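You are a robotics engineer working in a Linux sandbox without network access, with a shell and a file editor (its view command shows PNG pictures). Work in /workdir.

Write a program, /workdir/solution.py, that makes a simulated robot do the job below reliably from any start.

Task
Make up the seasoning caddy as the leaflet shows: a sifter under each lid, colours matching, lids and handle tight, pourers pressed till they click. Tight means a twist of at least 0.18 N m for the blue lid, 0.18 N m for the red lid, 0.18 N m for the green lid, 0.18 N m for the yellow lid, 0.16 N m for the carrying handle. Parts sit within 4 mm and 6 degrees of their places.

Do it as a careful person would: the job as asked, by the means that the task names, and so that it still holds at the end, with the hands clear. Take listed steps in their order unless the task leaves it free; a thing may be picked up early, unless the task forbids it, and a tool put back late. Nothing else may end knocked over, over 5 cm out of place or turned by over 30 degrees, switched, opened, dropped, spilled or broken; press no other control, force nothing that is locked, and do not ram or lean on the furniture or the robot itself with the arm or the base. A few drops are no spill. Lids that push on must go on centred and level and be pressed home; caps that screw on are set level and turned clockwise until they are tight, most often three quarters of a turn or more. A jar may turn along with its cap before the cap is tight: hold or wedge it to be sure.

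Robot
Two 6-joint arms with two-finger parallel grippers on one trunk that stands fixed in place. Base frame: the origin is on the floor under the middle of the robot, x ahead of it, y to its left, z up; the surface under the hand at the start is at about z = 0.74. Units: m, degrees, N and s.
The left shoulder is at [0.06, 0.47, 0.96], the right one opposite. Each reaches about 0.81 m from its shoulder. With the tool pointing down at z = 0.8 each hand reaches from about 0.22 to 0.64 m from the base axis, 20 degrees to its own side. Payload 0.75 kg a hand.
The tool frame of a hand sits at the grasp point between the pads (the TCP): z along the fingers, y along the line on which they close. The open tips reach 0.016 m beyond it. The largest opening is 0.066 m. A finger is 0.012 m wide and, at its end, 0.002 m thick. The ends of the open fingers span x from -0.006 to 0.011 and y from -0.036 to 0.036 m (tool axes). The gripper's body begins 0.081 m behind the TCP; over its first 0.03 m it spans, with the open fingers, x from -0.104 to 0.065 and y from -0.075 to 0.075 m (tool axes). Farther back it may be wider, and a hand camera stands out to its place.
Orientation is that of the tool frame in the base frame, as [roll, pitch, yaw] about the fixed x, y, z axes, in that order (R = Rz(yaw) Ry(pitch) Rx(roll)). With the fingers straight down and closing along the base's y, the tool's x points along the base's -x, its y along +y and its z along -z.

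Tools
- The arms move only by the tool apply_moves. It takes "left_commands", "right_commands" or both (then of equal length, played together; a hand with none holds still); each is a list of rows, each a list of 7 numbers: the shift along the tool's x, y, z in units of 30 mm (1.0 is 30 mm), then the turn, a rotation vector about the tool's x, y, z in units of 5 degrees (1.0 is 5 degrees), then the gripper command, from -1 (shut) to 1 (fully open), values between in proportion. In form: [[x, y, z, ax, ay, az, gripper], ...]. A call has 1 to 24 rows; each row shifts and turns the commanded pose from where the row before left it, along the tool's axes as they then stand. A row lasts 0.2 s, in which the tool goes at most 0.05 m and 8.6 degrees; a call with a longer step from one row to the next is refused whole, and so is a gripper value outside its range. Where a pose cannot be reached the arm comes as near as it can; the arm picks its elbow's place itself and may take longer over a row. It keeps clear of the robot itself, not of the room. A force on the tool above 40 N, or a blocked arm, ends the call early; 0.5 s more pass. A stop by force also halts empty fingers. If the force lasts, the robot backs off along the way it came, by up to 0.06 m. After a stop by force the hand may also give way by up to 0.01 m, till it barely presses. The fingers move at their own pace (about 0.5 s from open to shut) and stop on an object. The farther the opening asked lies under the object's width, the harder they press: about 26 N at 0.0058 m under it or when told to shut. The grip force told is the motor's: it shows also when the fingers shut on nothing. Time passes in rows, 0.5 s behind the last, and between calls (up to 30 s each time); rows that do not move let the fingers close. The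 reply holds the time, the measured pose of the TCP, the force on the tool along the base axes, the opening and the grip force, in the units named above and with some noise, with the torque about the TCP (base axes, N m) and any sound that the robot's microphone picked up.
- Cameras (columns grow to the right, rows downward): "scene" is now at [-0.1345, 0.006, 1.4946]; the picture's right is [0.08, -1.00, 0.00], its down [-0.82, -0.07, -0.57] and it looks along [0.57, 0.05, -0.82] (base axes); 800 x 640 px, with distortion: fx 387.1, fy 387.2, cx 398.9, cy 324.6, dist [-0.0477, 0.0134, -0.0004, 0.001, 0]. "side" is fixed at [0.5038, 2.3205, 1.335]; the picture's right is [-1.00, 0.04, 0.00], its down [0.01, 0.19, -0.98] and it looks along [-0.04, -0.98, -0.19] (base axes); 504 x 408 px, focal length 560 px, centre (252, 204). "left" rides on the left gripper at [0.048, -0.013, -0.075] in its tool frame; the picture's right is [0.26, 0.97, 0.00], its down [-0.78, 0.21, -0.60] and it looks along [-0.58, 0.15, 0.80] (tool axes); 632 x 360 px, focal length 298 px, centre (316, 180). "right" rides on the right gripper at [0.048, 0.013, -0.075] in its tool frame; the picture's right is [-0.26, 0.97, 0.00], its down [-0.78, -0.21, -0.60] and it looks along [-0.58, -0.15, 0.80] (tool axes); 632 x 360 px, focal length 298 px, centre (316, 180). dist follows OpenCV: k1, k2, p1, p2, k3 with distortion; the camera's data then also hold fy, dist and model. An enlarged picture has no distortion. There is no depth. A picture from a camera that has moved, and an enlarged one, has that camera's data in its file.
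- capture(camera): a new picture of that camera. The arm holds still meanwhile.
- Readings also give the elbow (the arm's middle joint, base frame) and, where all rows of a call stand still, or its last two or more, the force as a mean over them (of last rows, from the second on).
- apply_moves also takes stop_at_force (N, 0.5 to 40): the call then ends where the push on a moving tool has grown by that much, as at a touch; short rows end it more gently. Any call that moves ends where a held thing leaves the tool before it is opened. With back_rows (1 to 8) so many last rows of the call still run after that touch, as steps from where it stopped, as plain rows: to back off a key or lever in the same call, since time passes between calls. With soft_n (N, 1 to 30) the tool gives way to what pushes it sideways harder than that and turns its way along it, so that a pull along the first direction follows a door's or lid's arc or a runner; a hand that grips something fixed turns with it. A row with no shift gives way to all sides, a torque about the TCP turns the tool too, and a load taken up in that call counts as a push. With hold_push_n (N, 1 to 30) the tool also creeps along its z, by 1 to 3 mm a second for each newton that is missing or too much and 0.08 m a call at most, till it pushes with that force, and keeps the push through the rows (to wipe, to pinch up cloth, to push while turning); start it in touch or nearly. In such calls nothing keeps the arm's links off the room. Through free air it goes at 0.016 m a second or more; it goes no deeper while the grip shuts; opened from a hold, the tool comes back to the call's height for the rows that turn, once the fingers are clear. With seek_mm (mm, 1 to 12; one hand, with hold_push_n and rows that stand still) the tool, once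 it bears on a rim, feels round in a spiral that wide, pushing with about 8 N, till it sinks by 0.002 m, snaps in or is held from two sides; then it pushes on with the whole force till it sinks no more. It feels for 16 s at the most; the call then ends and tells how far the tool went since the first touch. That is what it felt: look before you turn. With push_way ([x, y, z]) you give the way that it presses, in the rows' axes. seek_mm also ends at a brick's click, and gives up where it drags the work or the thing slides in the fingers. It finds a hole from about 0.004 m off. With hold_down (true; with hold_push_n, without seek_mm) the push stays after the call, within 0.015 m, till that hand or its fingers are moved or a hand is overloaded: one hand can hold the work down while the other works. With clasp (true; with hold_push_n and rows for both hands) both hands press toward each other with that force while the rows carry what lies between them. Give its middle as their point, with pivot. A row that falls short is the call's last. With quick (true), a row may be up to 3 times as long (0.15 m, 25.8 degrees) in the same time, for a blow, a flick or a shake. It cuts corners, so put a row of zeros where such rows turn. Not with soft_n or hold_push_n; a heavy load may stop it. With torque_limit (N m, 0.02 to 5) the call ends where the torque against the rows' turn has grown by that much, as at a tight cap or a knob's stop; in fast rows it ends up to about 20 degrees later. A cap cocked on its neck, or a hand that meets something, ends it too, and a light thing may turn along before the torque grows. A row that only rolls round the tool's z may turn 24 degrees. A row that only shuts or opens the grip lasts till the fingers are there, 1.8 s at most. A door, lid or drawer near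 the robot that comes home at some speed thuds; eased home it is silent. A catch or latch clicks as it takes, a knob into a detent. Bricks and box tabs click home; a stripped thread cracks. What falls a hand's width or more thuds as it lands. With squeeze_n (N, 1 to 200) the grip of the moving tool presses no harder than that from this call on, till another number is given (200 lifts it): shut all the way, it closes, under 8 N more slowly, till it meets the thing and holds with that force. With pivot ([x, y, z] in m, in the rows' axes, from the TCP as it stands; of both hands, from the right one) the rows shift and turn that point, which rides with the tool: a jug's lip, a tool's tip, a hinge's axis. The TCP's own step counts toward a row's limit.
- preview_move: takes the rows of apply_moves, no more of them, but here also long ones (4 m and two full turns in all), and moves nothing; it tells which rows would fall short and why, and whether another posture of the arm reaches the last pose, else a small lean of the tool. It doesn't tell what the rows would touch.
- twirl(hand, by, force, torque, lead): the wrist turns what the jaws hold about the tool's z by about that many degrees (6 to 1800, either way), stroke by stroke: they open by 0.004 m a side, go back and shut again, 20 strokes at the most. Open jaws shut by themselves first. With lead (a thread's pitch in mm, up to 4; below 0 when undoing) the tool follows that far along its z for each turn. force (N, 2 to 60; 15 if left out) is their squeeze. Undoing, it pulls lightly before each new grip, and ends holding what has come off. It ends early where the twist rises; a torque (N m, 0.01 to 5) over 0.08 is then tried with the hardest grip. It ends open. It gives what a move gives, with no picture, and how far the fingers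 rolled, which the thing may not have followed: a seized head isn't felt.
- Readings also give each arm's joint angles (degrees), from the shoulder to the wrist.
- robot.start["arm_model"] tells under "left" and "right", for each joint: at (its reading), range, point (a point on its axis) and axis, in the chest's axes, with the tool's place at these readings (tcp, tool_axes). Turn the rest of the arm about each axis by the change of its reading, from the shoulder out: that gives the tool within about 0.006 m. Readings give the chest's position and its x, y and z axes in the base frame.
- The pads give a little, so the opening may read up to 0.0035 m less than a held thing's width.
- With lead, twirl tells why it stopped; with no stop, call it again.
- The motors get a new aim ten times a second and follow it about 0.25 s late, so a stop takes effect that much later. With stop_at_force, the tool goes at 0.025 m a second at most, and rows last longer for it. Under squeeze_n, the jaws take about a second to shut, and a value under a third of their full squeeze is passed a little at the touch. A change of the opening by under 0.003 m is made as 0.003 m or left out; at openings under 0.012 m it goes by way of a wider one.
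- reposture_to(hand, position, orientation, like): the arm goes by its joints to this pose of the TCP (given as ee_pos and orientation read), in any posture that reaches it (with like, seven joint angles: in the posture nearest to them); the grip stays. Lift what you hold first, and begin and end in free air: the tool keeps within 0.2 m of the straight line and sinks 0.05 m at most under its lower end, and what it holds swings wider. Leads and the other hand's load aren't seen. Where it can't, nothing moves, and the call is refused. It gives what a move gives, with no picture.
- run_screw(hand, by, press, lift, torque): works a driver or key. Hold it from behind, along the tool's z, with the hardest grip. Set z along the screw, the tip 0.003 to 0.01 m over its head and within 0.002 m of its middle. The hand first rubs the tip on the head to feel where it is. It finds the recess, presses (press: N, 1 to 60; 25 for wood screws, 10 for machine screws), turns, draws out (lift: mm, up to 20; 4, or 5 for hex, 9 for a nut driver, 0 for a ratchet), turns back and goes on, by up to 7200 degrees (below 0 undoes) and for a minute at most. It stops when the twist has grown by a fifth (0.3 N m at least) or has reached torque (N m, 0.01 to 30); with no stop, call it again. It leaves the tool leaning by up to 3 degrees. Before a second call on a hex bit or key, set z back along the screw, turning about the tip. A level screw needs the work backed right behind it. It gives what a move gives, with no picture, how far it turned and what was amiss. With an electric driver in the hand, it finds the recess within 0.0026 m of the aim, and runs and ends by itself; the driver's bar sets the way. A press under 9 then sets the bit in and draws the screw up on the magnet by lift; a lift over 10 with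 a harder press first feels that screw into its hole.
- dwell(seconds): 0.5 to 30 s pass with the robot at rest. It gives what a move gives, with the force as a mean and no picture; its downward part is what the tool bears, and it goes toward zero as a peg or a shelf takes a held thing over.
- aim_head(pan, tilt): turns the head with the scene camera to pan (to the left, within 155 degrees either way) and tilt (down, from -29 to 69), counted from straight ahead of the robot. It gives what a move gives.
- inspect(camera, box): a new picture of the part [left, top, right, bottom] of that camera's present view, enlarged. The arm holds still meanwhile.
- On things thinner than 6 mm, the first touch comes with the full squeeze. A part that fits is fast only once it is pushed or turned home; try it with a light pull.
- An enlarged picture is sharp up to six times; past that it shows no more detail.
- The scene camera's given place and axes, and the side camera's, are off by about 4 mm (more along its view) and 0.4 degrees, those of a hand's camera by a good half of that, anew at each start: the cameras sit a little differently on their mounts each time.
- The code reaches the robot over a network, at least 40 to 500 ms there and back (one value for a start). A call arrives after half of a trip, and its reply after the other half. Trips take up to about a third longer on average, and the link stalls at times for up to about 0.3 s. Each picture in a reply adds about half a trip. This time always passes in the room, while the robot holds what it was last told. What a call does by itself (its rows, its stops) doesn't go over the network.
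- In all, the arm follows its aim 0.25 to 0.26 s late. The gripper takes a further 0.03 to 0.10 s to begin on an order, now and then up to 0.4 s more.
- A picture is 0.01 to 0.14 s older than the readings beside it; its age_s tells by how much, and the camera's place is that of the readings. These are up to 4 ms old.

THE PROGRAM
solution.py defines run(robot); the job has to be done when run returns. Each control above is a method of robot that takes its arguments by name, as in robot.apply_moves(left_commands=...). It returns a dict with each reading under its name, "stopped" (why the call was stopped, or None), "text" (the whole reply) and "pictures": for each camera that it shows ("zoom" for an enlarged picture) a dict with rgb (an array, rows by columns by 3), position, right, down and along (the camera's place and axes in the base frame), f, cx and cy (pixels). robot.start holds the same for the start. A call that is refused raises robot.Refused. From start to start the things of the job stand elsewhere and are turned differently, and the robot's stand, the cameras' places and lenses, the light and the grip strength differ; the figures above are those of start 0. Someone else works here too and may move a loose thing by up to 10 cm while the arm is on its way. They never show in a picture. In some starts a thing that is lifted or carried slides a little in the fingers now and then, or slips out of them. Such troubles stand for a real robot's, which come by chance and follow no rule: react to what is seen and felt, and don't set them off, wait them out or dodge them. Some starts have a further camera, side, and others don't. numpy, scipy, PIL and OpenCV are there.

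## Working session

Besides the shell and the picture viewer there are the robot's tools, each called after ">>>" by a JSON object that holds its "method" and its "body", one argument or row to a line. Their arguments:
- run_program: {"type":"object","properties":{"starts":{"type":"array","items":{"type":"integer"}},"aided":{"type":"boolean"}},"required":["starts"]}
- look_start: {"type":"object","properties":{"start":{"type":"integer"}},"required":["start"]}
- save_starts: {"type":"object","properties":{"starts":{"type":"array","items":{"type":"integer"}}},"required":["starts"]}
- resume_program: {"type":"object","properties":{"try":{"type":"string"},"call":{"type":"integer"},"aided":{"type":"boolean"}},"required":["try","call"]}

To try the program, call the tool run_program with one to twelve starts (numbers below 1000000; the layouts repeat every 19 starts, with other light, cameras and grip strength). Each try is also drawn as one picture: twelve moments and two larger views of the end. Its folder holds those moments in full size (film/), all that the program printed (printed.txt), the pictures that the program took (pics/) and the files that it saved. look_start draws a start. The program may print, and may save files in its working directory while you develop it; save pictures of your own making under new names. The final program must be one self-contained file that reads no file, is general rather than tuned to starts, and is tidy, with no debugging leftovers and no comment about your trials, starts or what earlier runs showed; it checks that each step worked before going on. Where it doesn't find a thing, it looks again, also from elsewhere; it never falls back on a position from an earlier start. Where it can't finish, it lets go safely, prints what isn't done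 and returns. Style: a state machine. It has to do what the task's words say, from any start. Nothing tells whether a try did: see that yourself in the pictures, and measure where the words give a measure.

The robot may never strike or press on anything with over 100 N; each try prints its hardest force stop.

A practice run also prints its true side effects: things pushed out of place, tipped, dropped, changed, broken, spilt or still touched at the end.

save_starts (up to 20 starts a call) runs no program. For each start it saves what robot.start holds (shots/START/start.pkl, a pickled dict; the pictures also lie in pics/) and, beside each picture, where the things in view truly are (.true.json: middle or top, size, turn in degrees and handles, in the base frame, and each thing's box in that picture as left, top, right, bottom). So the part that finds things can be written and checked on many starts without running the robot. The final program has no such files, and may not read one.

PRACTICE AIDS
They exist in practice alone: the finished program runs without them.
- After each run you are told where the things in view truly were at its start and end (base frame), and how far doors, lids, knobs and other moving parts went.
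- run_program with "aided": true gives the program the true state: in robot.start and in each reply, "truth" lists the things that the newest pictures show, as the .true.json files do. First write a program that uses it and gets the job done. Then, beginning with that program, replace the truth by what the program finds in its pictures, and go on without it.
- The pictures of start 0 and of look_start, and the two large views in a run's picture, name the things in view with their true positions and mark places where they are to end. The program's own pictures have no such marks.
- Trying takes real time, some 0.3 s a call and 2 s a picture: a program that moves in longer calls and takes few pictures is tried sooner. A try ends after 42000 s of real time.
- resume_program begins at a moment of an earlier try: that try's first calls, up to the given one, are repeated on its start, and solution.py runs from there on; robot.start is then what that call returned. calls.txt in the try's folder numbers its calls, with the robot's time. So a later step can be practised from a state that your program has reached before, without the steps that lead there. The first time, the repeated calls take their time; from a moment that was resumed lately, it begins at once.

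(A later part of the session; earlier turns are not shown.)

```bash
cd /workdir && wc -l src/* && cat src/00_head* src/10_geom* src/20_arm*
```

```text
    25 src/00_head.py
    93 src/10_geom.py
   243 src/20_arm.py
   246 src/30_view.py
   139 src/40_caddy.py
   278 src/45_parts.py
   308 src/50_hand.py
   143 src/55_world.py
   360 src/60_plan.py
   149 src/70_eye.py
   498 src/80_job.py
  2482 total
"""Makes up the seasoning caddy in the order of its leaflet.

Lengths are in metres and angles in radians unless a name says otherwise.
"""
import contextlib
import copy
import functools
import itertools
from collections import Counter, namedtuple

import cv2
import numpy as np
from scipy.sparse import csgraph, csr_matrix
from scipy.spatial import cKDTree
from scipy.spatial.transform import Rotation

DEG = np.pi / 180
UP = np.array([0.0, 0.0, 1.0])
TABLE = 0.74


class Trouble(Exception):
    """A step did not work out; the message says what was seen or felt."""


# ---------------------------------------------------------------- geometry

def rot_x(a):
    c, s = np.cos(a), np.sin(a)
    return np.array([[1.0, 0, 0], [0, c, -s], [0, s, c]])


def rot_y(a):
    c, s = np.cos(a), np.sin(a)
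    return np.array([[c, 0, s], [0, 1.0, 0], [-s, 0, c]])


def rot_z(a):
    c, s = np.cos(a), np.sin(a)
    return np.array([[c, -s, 0], [s, c, 0], [0, 0, 1.0]])


def rot(vector):
    return cv2.Rodrigues(np.asarray(vector, float))[0]


def rot_vector(R):
    return Rotation.from_matrix(R).as_rotvec()


def norm(v):
    return np.linalg.norm(v, axis=-1)


def unit(v):
    v = np.asarray(v, float)
    return v / np.maximum(norm(v), 1e-12)[..., None]


def wrap(a):
    return (a + np.pi) % (2 * np.pi) - np.pi


def bearing(v):
    return np.arctan2(v[1], v[0])


def heading(a):
    """Level unit vectors at the bearings a."""
    a = np.asarray(a, float)
    return np.stack([np.cos(a), np.sin(a), 0 * a], -1)


def at_height(p, z):
    return np.array([p[0], p[1], z])


def between(a, b):
    """The smallest rotation that turns direction a into direction b."""
    axis = np.cross(a, b)
    return rot(unit(axis) * np.arctan2(norm(axis), np.dot(a, b)))


def angle_between(a, b):
    return np.arctan2(norm(np.cross(a, b)), np.dot(a, b))


def alike(a, b):
    """Whether two sets of axes are less than 30 degrees apart."""
    return np.trace(a @ b.T) > 1 + 2 * np.cos(30 * DEG)


def hand_axes(yaw, tilt=0.0):
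    """Fingers down and leaning by tilt toward the bearing yaw, the hand's camera on the other side."""
    return rot_z(yaw) @ rot_y(np.pi - tilt)


def gauss_newton(residual, x, steps=3, scale=None):
    """Least squares; with scale, its first residuals are weighted down beyond that size.

    residual(x) returns (measured residuals, prior residuals). Returns x and its information matrix.
    """
    x = np.array(x, float)
    for _ in range(steps):
        data, prior = residual(x)
        r = np.concatenate([data, prior])
        J = np.stack([(np.concatenate(residual(x + 1e-6 * e)) - r) / 1e-6 for e in np.eye(len(x))], 1)
        step = np.zeros(len(x))
        for _ in range(4 if scale else 1):
            w = np.ones(len(r))
            if scale:
                w[:len(data)] = 1 / (1 + ((r + J @ step)[:len(data)] / scale) ** 2)
            info = J.T @ (J * w[:, None]) + 1e-9 * np.eye(len(x))
            step = -np.linalg.solve(info, J.T @ (w * r))
        x += step
    return x, info


# ---------------------------------------------------------------- arms

UPPER_ARM = np.array([0.05955, 0.0, 0.3])
FOREARM = 0.3
TOOL = 0.1996
OPEN = 0.066
# The readings hold only while the elbow stays well bent.
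JOINT_LOW = np.array([-170, -100, 35, -150, -100, -171]) * DEG
JOINT_HIGH = np.array([170, 69, 165, 150, 121, 171]) * DEG
LEAST_BEND = 10 * DEG
WRIST_DOWN, WRIST_UP = np.array([[0, 0, 0, 0, 1.0, 0], [0, 0, 0, 0, -1.0, 0]])
STIFFNESS = np.array([70.0, 146.0, 140.0, 25.0, 35.0, 18.0])
FRICTION_PLAY = np.array([0.22, 0.70, 0.42, 0.12, 0.18, 0.35]) * DEG
STILL = np.array([0.04, 0.05, 0.08, 0.1, 0.1, 0.2]) * DEG
# Calibration: five joint offsets, shift and turn of the base, shift and turn of the camera.
CALIBRATION_SPREAD = np.concatenate([np.array([1, 1, 5, 4, 4]) * DEG, [0.01] * 3, np.array([0.5, 0.5, 2]) * DEG,
                                     [0.003] * 3, [0.3 * DEG] * 3])


def chain(q):
    """TCP, tool axes, joint points and joint axes, from the shoulder, for the joint angles q."""
    waist = rot_z(q[0])
    upper = waist @ rot_y(q[1])
    fore = upper @ rot_y(q[2])
    elbow = upper @ UPPER_ARM
    wrist = elbow + FOREARM * fore[:, 2]
    rolled = fore @ rot_z(q[3])
    R = rolled @ rot_y(q[4]) @ rot_z(q[5])
    points = np.array([0 * elbow, 0 * elbow, elbow, wrist, wrist, wrist])
    axes = np.array([UP, waist[:, 1], waist[:, 1], fore[:, 2], rolled[:, 1], R[:, 2]])
    return wrist + TOOL * R[:, 2], R, points, axes


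def inverse(p, R, near):
    """Joint angles for a pose from the shoulder, with the wrist bent and rolled as in near; None if out of reach."""
    wrist = p - TOOL * R[:, 2]
    upper, bend = norm(UPPER_ARM), np.arctan2(UPPER_ARM[0], UPPER_ARM[2])
    c = (wrist @ wrist - upper ** 2 - FOREARM ** 2) / (2 * upper * FOREARM)
    if abs(c) > 1:
        return None
    e = np.arccos(c)
    waist = bearing(wrist)
    shoulder = (np.arctan2(norm(wrist[:2]), wrist[2]) - bend
                - np.arctan2(FOREARM * np.sin(e), upper + FOREARM * np.cos(e)))
    M = (rot_z(waist) @ rot_y(shoulder + e + bend)).T @ R
    way = 1.0 if near[4] > 0 else -1.0
    return np.array([waist, shoulder, e + bend, np.arctan2(way * M[1, 2], way * M[0, 2]),
                     way * np.arccos(np.clip(M[2, 2], -1, 1)),
                     near[5] + wrap(np.arctan2(way * M[2, 1], -way * M[2, 0]) - near[5])])


def wrench_torques(q, force, torque=(0, 0, 0)):
    """The joint torques with which the tool exerts this force and torque at the TCP."""
    p, _, points, axes = chain(q)
    return np.cross(axes, p - points) @ np.asarray(force, float) + axes @ np.asarray(torque, float)


def sag(q):
    """How far each motor's aim must lead its joint to bear the arm's weight."""
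    _, R, points, axes = chain(q)
    upper, fore, tool = (axes @ np.cross(v, 9.81 * UP) for v in (points[2], points[3] - points[2], R[:, 2]))
    return np.array([0, 0.2 * upper[1] + 0.225 * fore[1] - 0.2, 0.2 * fore[2], 0.07 * tool[3], 0.025 * tool[4], 0]) * DEG


class Arm:
    """One arm: its calibrated kinematics, and moves that make up for its soft, rubbing joints."""

    def __init__(self, robot, name):
        self.robot, self.name = robot, name
        self.side = 1.0 if name == "right" else -1.0
        model = robot.start["arm_model"][name]
        self.shoulder = np.array(robot.start["chest position"]) + model["point"][1]
        self.calibration = np.zeros(len(CALIBRATION_SPREAD))
        self.lens = np.array([0.0477, 0.0126 * self.side, -0.0752])
        along = unit([-0.5769, -0.1528 * self.side, 0.8024])
        right = unit(np.cross(along, -UP))
        self.lens_axes = np.stack([right, np.cross(along, right), along], 1) * [-1, -1, 1]
        self.opening = OPEN
        self.heard_click = False
        self.play = np.stack([0 * FRICTION_PLAY, FRICTION_PLAY], 1)
        self.play_spread = np.tile(np.eye(2) * (0.12 * DEG) ** 2, (6, 1, 1))
        self.read(robot.start)
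        self.aim = self.q + sag(self.q)

    # -- kinematics

    def read(self, reply):
        get = lambda key: np.array(reply[f"{self.name}_{key}"], float)
        angles = get("joint angles")[[0, 1, 3, 4, 5, 6]] * DEG * [self.side, 1, 1, self.side, 1, self.side]
        # The TCP's reading is finer than the rounded joint readings, so it sharpens them.
        p, _, points, axes = chain(angles)
        J = np.cross(axes, p - points).T
        self.q = angles + J.T @ np.linalg.solve(J @ J.T + 0.01 * np.eye(3), get("ee_pos") - self.shoulder - p)
        self.width, self.grip_force = float(get("grip_width")), float(get("grip_force"))
        self.force, self.torque = get("force"), get("ft_torque")
        self.heard_click |= "snap" in reply["text"]

    def pose(self, q=None, calibration=None):
        """Where the TCP truly is at the joint readings q, and its axes."""
        c = self.calibration if calibration is None else calibration
        p, R = chain((self.q if q is None else q) + np.r_[0, c[:5]])[:2]
        base = rot(c[8:11])
        return self.shoulder + c[5:8] + base @ p, base @ R

    def mount(self, calibration=None):
        """The camera's place and axes in the tool frame."""
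        c = self.calibration if calibration is None else calibration
        return self.lens + c[11:14], self.lens_axes @ rot(c[14:17])

    def camera(self, q=None, calibration=None):
        p, R = self.pose(q, calibration)
        lens, axes = self.mount(calibration)
        return p + R @ lens, R @ axes

    def solve(self, p, R, near=WRIST_DOWN, margin=0.0):
        """The joint readings that put the TCP truly at this pose, the wrist as in near; or None."""
        c = self.calibration
        base = rot(c[8:11])
        q = inverse(base.T @ (p - self.shoulder - c[5:8]), base.T @ R, near + np.r_[0, c[:5]])
        if q is None:
            return None
        q -= np.r_[0, c[:5]]
        within = np.all(q > JOINT_LOW + margin) and np.all(q < JOINT_HIGH - margin)
        return q if within and abs(q[4]) > LEAST_BEND + margin else None

    def path(self, poses, start=None):
        """Joint readings along a list of poses, or None if one is out of reach."""
        qs = [self.q if start is None else start]
        for p, R in poses:
            qs.append(self.solve(p, R, qs[-1]))
            if qs[-1] is None:
                return None
        return qs[1:]

    # -- moves

    def lead(self, q, force=(0, 0, 0), torque=(0, 0, 0)):
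        """How far the aims lead the joints, friction apart, when the tool exerts this force and torque."""
        return sag(q) + wrench_torques(q, force, torque) / STIFFNESS

    def send(self, aims, openings=None, **options):
        """Runs the motors' aims through these joint angles, a row each."""
        rows, ends = [], []
        last = self.aim
        for k, aim in enumerate(aims):
            (p0, R0), (p1, R1) = chain(last)[:2], chain(aim)[:2]
            turn = max(norm(rot_vector(R0.T @ R1)), np.abs(aim - last).max() / 2)
            parts = int(max(1, np.ceil(norm(p1 - p0) / 0.045), np.ceil(turn / (8 * DEG))))
            if openings is not None:
                self.opening = openings[k]
            for q in np.linspace(last, aim, parts + 1)[1:]:
                p1, R1 = chain(q)[:2]
                rows.append([*(R0.T @ (p1 - p0) / 0.03), *(rot_vector(R0.T @ R1) / (5 * DEG)),
                             np.clip(2 * self.opening / OPEN - 1, -1, 1)])
                ends.append(q)
                p0, R0 = p1, R1
            last = aim
        for k in range(0, len(rows), 24):
            commands = {f"{self.name}_commands": np.array(rows[k:k + 24]).tolist()}
            reply = self.robot.apply_moves(**commands, **options)
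            self.read(reply)
            self.aim = ends[k:k + 24][-1]
            if reply["stopped"]:
                self.find_aim()
                return reply["stopped"]
            if "leant on" in reply["text"]:
                return "it leant on something"
        return None

    def find_aim(self):
        """Works out the motors' aims from the force reading, after a call was cut short."""
        _, _, points, axes = chain(self.q)
        torques = np.r_[np.cross(axes[:3], points[3] - points[:3]) @ self.force, axes[3:] @ self.torque]
        self.aim = self.q + sag(self.q) - torques / STIFFNESS

    def follow(self, qs, force=(0, 0, 0), torque=(0, 0, 0), free=True, **options):
        """Moves through the joint readings qs, a row each. Returns why it was stopped, or None."""
        aims, first, last = [], self.q, self.q
            ahead = qs[min(k + 1, len(qs) - 1)] - last
            moving = np.abs(ahead) > STILL
            way = np.sign(ahead) * moving if k == 0 else np.where(moving, np.sign(ahead), way)
            aims.append(q + self.lead(q, force, torque) + self.play[:, 0] + way * self.play[:, 1])
            last = np.where(moving, q, last)
        stopped = self.send(aims, **options)
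        if free and not stopped:
            self.learn_play(way * (way * (self.q - first) > 0.12 * DEG))
        return stopped

    def learn_play(self, way):
        """Learns from the joints that have just slid how far their aims must lead: a bias, and friction."""
        self.play_spread[:, 0, 0] += (0.05 * DEG) ** 2
        for j in np.nonzero(way)[0]:
            h, spread = np.array([1.0, way[j]]), self.play_spread[j]
            surprise = (self.aim - self.q - self.lead(self.q))[j] - h @ self.play[j]
            gain = spread @ h / (h @ spread @ h + (0.15 * DEG) ** 2)
            self.play[j] += gain * np.clip(surprise, -0.5 * DEG, 0.5 * DEG)
            self.play_spread[j] = spread - np.outer(gain, h @ spread)

    def line(self, p, R=None, step=0.03, turn=6 * DEG):
        """Joint readings along a straight, eased move to this pose, or None."""
        p0, R0 = self.pose()
        vector = np.zeros(3) if R is None else rot_vector(R @ R0.T)
        count = int(max(1, np.ceil(1.3 * norm(p - p0) / step), np.ceil(1.3 * norm(vector) / turn)))
        return self.path([(p0 + s * (p - p0), rot(s * vector) @ R0) for s in eased(count)])

    def sparing_waist(self, q, point):
        """Joint readings that put a point of the tool where q does, but spare the waist a step too fine for it."""
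        step = q[0] - self.q[0]
        if abs(step) > 0.4 * DEG:
            return q
        _, _, points, axes = chain(q)
        J = np.vstack([np.cross(axes, point - self.shoulder - points).T, 0.05 * axes.T])
        return q + step * np.r_[-1, np.linalg.lstsq(J[:, 1:], J[:, 0], rcond=None)[0]]

    def swing(self, q):
        """Goes to the joint readings q by the joints, through free air."""
        return self.follow(joint_steps(self.q, q))

    def restart(self, q):
        """Goes to q by an absolute order, after which the motors' aims are known exactly."""
        aim = q + self.lead(q)
        p, R = chain(aim)[:2]
        like = np.insert(aim * [self.side, 1, 1, self.side, 1, self.side], 2, 0) / DEG
        self.read(self.robot.reposture_to(
            hand=self.name, position=(p + self.shoulder).tolist(), like=like.tolist(),
            orientation=Rotation.from_matrix(R).as_euler("xyz", degrees=True).tolist()))
        self.aim = aim

    def grip(self, opening, **options):
        return self.send([self.aim], [opening], **options)


def eased(count):
    """Shares of a move after each of its rows, slower at both ends."""
    s = np.linspace(0, 1, count + 1)[1:]
    return s - 0.6 * np.sin(2 * np.pi * s) / (2 * np.pi) if count > 2 else s


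def joint_steps(a, b):
    """Joint readings along an eased move from a to b, a row each."""
    rows = max(norm(chain(b)[0] - chain(a)[0]) / 0.027, np.abs(b - a).max() / (5 * DEG))
    return [a + s * (b - a) for s in eased(int(np.ceil(rows)))]
```

```bash
cd /workdir && cat src/45_parts* 
```

```text
# ---------------------------------------------------------------- parts

def profile(*corners):
    """The outline of a turned piece from its foot up, given as (radius, height) in mm."""
    return 0.001 * np.array(corners, float).T


# The room that each kind of part takes up.
BULK = {
    "jar": profile((23, 0), (23, 52), (18.5, 56), (18.5, 70)),
    "cruet": profile((22, 0), (22, 72), (12, 90), (12, 104)),
    "holder": profile((15, 0), (15, 61)),
    "sifter": profile((18.7, 0), (18.7, 10)),
    "lid": profile((23.3, 0), (23.3, 22.6)),
    "pourer": profile((7, 0), (7, 8.9), (13, 9), (13, 20), (11, 22), (4, 22.1), (2.5, 40)),
    "handle": profile((7, 0), (7, 117.9), (9, 118), (17, 124), (17, 142), (13, 146)),
    "sleeve": profile((11.5, 0), (11.5, 23)),
    "stud": profile((11, 0), (11, 2), (4, 2.1), (4, 17)),
}
# The pieces of it that a camera makes out, with their colour (None: the part's own).
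LOOKS = {
    "jar": [(None, profile((23.3, 19.8), (23.3, 45.9)))],
    "cruet": [(None, profile((22.3, 23.6), (22.3, 49.8)))],
    "holder": [("steel", profile((15, 0), (15, 57))), ("steel", profile((13, 60.5), (0, 60.5))),
               ("black", profile((3, 60.6), (0, 60.6)))],
    "sifter": [(None, profile((18.5, 9.8), (0, 9.8))), ("steel", profile((0, 0), (18.7, 0), (18.7, 9.8), (0, 9.8)))],
    "lid": [(None, profile((0, 0), (23.3, 0), (23.3, 22.6), (0, 22.6))), ("steel", profile((22.8, 22.6), (0, 22.6)))],
    "pourer": [(None, profile((0, 0), (5.5, 0), (7, 1.5), (7, 9), (13, 9), (13, 20))),
               ("steel", profile((4, 22), (2.5, 40), (0, 40))), ("steel", profile((13, 20), (11, 22), (0, 22))),
               ("steel", profile((0, 0), (5.5, 0), (7, 1.5), (7, 9)))],
    "handle": [(None, profile((9, 118), (17, 124), (17, 142), (13, 146), (0, 146))),
               ("steel", profile((0, 0), (7, 0), (7, 118))), ("steel", profile((13, 146), (0, 146)))],
}
# Further pieces by which a fallen part's foot is told from its top.
ENDS = {
    "jar": [("steel", profile((0, 0), (23, 0), (23, 52), (18.5, 56), (18.5, 65), (16, 70), (0, 70)))],
    "cruet": [("steel", profile((0, 0), (22, 0), (22, 72), (10, 88), (10, 104), (0, 104)))],
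    "lid": [("steel", profile((0, 0), (19.3, 0))), ("steel", profile((0, 0), (22.8, 0)))],
}
# The kinds that may rest on their sides.
LYING = ("pourer", "handle")
# The contrast from which a part counts as seen, and from which it does in the hand.
PLAIN, FAINT = 0.42, 0.36
# The match from which a part counts as found; grey ones have more look-alikes.
SURE = {"jar": 0.55, "cruet": 0.56, "lid": 0.55, "handle": 0.55, "holder": 0.62, "pourer": 0.66, "sifter": 0.7}
# The evidence from which a part counts as found fallen.
AMPLE = 8


class Part(Outlined):
    """A turned part: where the middle of its foot is, and its axis from there to its top."""
    fallen = False

    def __init__(self, kind, colour, p=(0, 0, 0), axis=UP):
        self.kind, self.colour = kind, colour
        self.p, self.axis = np.array(p, float), unit(axis)
        self.radius, self.height = BULK[kind].max(1)

    def __str__(self):
        return self.kind if self.colour in ("steel", "white", "wood") else f"{self.colour} {self.kind}"

    @property
    def middle(self):
        return self.at(self.height / 2)

    @property
    def mark(self):
        """The middle of the piece by which it is best made out."""
        return self.at(LOOKS[self.kind][0][1][1].mean())

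    @property
    def upright(self):
        return self.axis[2] > 0.7

    def oddness(self):
        """How unlikely it is to rest with this axis, from 0 to 1."""
        return 0.0 if self.upright else abs(self.axis[2])

    def at(self, height):
        return self.p + height * self.axis

    def posed(self, p, axis=UP, height=0.0):
        """The same part with this axis, and with the point at this height on it at p."""
        return type(self)(self.kind, self.colour, p - height * unit(axis), axis)

    def shifted(self, shift):
        return self.posed(self.p + shift, self.axis)

    def turned(self, R, height):
        """The same part turned about the point at this height on its axis."""
        return self.posed(self.at(height), R @ self.axis, height)

    def pointing(self, axis):
        """The same part turned about its mark to have this axis."""
        return self.posed(self.mark, axis, norm(self.mark - self.p))

    def laid(self, point, axis):
        """The same part with this axis, at rest on a floor with its mark over a point of it."""
        part = self.pointing(axis)
        return part.shifted(point - at_height(part.mark, part.rings()[..., 2].min()))

    def into(self, p, R):
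        """The same part in the frame at p with the axes R."""
        return self.posed((self.p - p) @ R, self.axis @ R)

    def out_of(self, p, R):
        """The same part, which is given in the frame at p with the axes R, in the base frame."""
        return self.posed(p + R @ self.p, R @ self.axis)

    def holds(self, points, shape, margin=0.0):
        """Whether points lie within a profile of the part, grown by a margin."""
        d = points - self.p
        z = d @ self.axis
        r = np.sqrt(np.maximum(np.sum(d * d, -1) - z * z, 0))
        return (r < np.interp(z, shape[1], shape[0]) + margin) & (z > shape[1, 0] - margin) & (z < shape[1, -1] + margin)

    def rings(self, step=1.0, count=16):
        """Rings of points on its surface, at each corner of its bulk and at most a step apart."""
        radii, heights = BULK[self.kind]
        z = np.union1d(heights, np.arange(0, self.height, step))
        ring = heading(np.arange(count) * 2 * np.pi / count) @ between(UP, self.axis).T
        return self.p + z[:, None, None] * self.axis + np.interp(z, heights, radii)[:, None, None] * ring

    def hide_in(self, view, grow=3):
        rings = self.rings()
        for pair in zip(rings, rings[1:]):
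            view.hide(np.vstack(pair), grow)

    def edges(self, eye):
        sight = eye - self.p
        height = sight @ self.axis
        u = unit(sight - height * self.axis)
        v, away = np.cross(self.axis, u), max(sight @ u, 1e-6)
        groups = []
        for colour, shape in LOOKS[self.kind] + (ENDS.get(self.kind, []) if self.fallen else []):
            rows = []
            r, z = shape
            dr, dz = unit(np.diff(shape).T).T
            for k in np.nonzero(r)[0]:
                angles = np.linspace(0, 2 * np.pi, int(12 + 1700 * r[k]), endpoint=False)
                out = np.outer(np.cos(angles), u) + np.outer(np.sin(angles), v)
                # A rim shows as an outline where just one of the faces that meet there faces the eye.
                below, above = ((dz[j] * (away * np.cos(angles) - r[k]) - dr[j] * (height - z[k])) / norm(sight)
                                if 0 <= j < len(dr) else -np.ones_like(angles) for j in (k - 1, k))
                least = 0.01 if 0 < k < len(dr) else 0.15
                for j, way, shown in ((k - 1, -1, (below > least) & (above < 0)), (k, 1, (above > least) & (below < 0))):
                    rows += [(self.at(z[k]) + r[k] * o, way * (dr[j] * o + dz[j] * self.axis), np.cross(self.axis, o))
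                             for o in out[shown]]
            for k in np.nonzero(dz > 0.1)[0]:
                slope = dr[k] / dz[k]
                c = (r[k] + slope * (height - z[k])) / away
                for o in [c * u + side * np.sqrt(1 - c * c) * v for side in (1, -1)] if abs(c) < 1 else []:
                    rows += [(self.at(z[k] + h) + (r[k] + slope * h) * o, -o, dr[k] * o + dz[k] * self.axis)
                             for h in np.arange(0.001, z[k + 1] - z[k], 0.0025 * norm(sight) / away)]
            if not rows:
                continue
            points, inward, along = np.array(rows).transpose(1, 0, 2)
            shown = np.ones(len(points), bool)
            if self.kind in LYING or self.fallen and len(r) > 5:
                to_eye = unit(eye - points)
                outward = unit(np.cross(to_eye, along))
                outward *= -np.sign(np.sum(outward * inward, 1))[:, None]
                run = np.arange(-0.04, 0.04, 0.001)
                rays = (points + 0.0008 * outward)[:, None] + to_eye[:, None] * run[:, None]
                whole = BULK[self.kind] if self.kind in LYING else shape
                shown = ~np.any(self.holds(rays, shape) | self.holds(rays, whole) & (run > 0), 1)
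            if shown.any():
                groups.append((points[shown], inward[shown], along[shown], colour or self.colour))
        return groups


class Fallen(Part):
    """A part that has been dropped or knocked over, and may lie any way."""
    fallen = True

    def oddness(self):
        return max(-self.axis[2], 0.0) if self.height > 2 * self.radius else 0.0


def width_at(part, height):
    return 2 * np.interp(height, *BULK[part.kind][::-1])


def fit_part(views, part, shift, lean, reaches=(0.003, 0.002, 0.001, 0.001)):
    """Fits a part's pose to its edges in some views.

    The columns of shift and lean span how far its middle is expected to be off and turned.
    Returns the part as fitted, and the share of its edges in sight that fit.
    """
    first, x = part, np.zeros(6)

    def moved(x):
        return first.posed(first.middle + shift @ x[:3], rot(lean @ x[3:]) @ first.axis, first.height / 2)

    for reach in reaches:
        sizes = [max(2.0, reach * view.scale(first.middle)) for view in views]
        traces = [part.trace(view, size) for view, size in zip(views, sizes)]

        def residual(x):
            now = moved(x)
            turn = between(part.axis, now.axis)
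            return np.concatenate([misfit(view, now.p + (t[0] - part.p) @ turn.T, *t[1:3]) * min(1.0, 3 / size)
                                   for view, t, size in zip(views, traces, sizes)]), x
        x = gauss_newton(residual, x, 2, 0.6)[0]
        fitting = np.sum(np.abs(residual(x)[0]) < 1.2)
        part = moved(x)
    return part, fitting / max(sum(t[3] for t in traces), 25)


def resting_poses(part, point, yaws):
    """Ways in which a part may rest with its thickest place over a point of the floor."""
    if part.fallen:
        tilts = np.array([0, 22, 45, 68, 112, 135, 158, 180]) * DEG
        tilted = [np.cos(tilt) * UP + np.sin(tilt) * heading(yaw) for tilt in tilts
                  for yaw in np.linspace(0, 2 * np.pi, 1 + int(16 * np.sin(tilt)), endpoint=False)]
        return [part.laid(point, axis) for axis in [*heading(yaws), *tilted]]
    if part.kind == "pourer":
        return [part.posed(point + part.radius * UP, heading(yaw), 0.015) for yaw in yaws] + [part.posed(point)]
    if part.kind == "handle":
        return [part.posed(point + part.radius * UP, heading(yaw) + 0.04 * UP, 0.133) for yaw in yaws]
    return [part.posed(point)]


def fit_resting(views, part, reaches=(0.003, 0.002, 0.001, 0.001)):
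    """Fits the pose of a part that is known to rest on a floor."""
    if part.fallen:
        return fit_part(views, part, 0.005 * np.eye(3), 8 * DEG * np.eye(3), (0.004, *reaches))
    if not part.upright:
        lean = np.stack([5 * DEG * UP, 3 * DEG * np.cross(part.axis, UP), 0 * UP], 1)
        return fit_part(views, part, np.diag([0.004, 0.004, 0.001]), lean, reaches)
    return fit_part(views, part, np.diag([0.004, 0.004, 0.0003]), np.zeros((3, 3)), reaches)


def refine_resting(view, part, reach, turns):
    """A resting part fitted to a view, within reach of this pose and, if it lies, turned by one of these angles."""
    starts, fits = [part], []
    if part.kind == "pourer" and not part.upright:
        # A pourer may rest tipped onto its spout or its plug, or be propped up by a tray's rim.
        starts = [part.posed(part.at(0.015), heading(bearing(part.axis)) + np.tan(tip * DEG) * UP, 0.015)
                  for tip in (0, -13, 13, -28, 31)]
    for start in starts:
        poses = [start] if start.upright else [start.turned(rot_z(turn), norm(start.mark - start.p)) for turn in turns]
        fits.append(fit_resting([view], search(view, poses, reach, 0.0015)[0])[0])
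    if part.fallen:
        fits.append(fit_resting([view], fits[0].pointing(-fits[0].axis))[0])
    return likeliest(view, fits)


def likeliest(view, poses):
    """Of some resting poses of a part, the one for which a view bears out most edges; an odd one needs more."""
    return max(filter(None, poses), key=lambda pose: pose.evidence(view) - 15 * pose.oddness(), default=None)


def find_resting(view, part, floor):
    """The pose that a view bears out best for a part that rests on one of these floor points; or None."""
    centre = floor.mean(0)
    shifts = floor - centre
    yaws = np.arange(0, 360, 6 if part.kind == "handle" else 20) * DEG
    poses = resting_poses(part, centre, yaws)
    scores = np.zeros((len(poses), len(shifts)))
    colour = blur(likeness(view.rgb, part.colour) * (1 - view.hidden), 0.002 * view.scale(centre))
    for k, pose in enumerate(poses):
        groups = pose.edges(view.p)
        for points, inward, *_ in groups[:1]:
            likely = sample(colour, view.project((points + 0.003 * inward)[::6] + shifts[:, None])).mean(1) > 0.2
            scores[k, likely] = pose.contrast(view, shifts[likely], 0.0025, 3)
        if part.fallen:
            # A pose that shows few edges matches more easily by chance.
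            scores[k] = (scores[k] - UNSEEN) * np.sqrt(sum(len(group[0]) for group in groups))
    fits, (count, least) = [], (20, 0) if part.fallen else (8, 0.6 * scores.max())
    while len(fits) < count and scores.max() > least:
        k, j = np.unravel_index(scores.argmax(), scores.shape)
        fits.append(refine_resting(view, poses[k].shifted(shifts[j]), 0.003, yaws[1] * np.array([-0.5, 0, 0.5])))
        similar = [pose.axis @ poses[k].axis > np.cos(25 * DEG) for pose in poses]
        scores[np.ix_(similar, norm(shifts - shifts[j]) < 0.008)] = 0
    return likeliest(view, fits)
```

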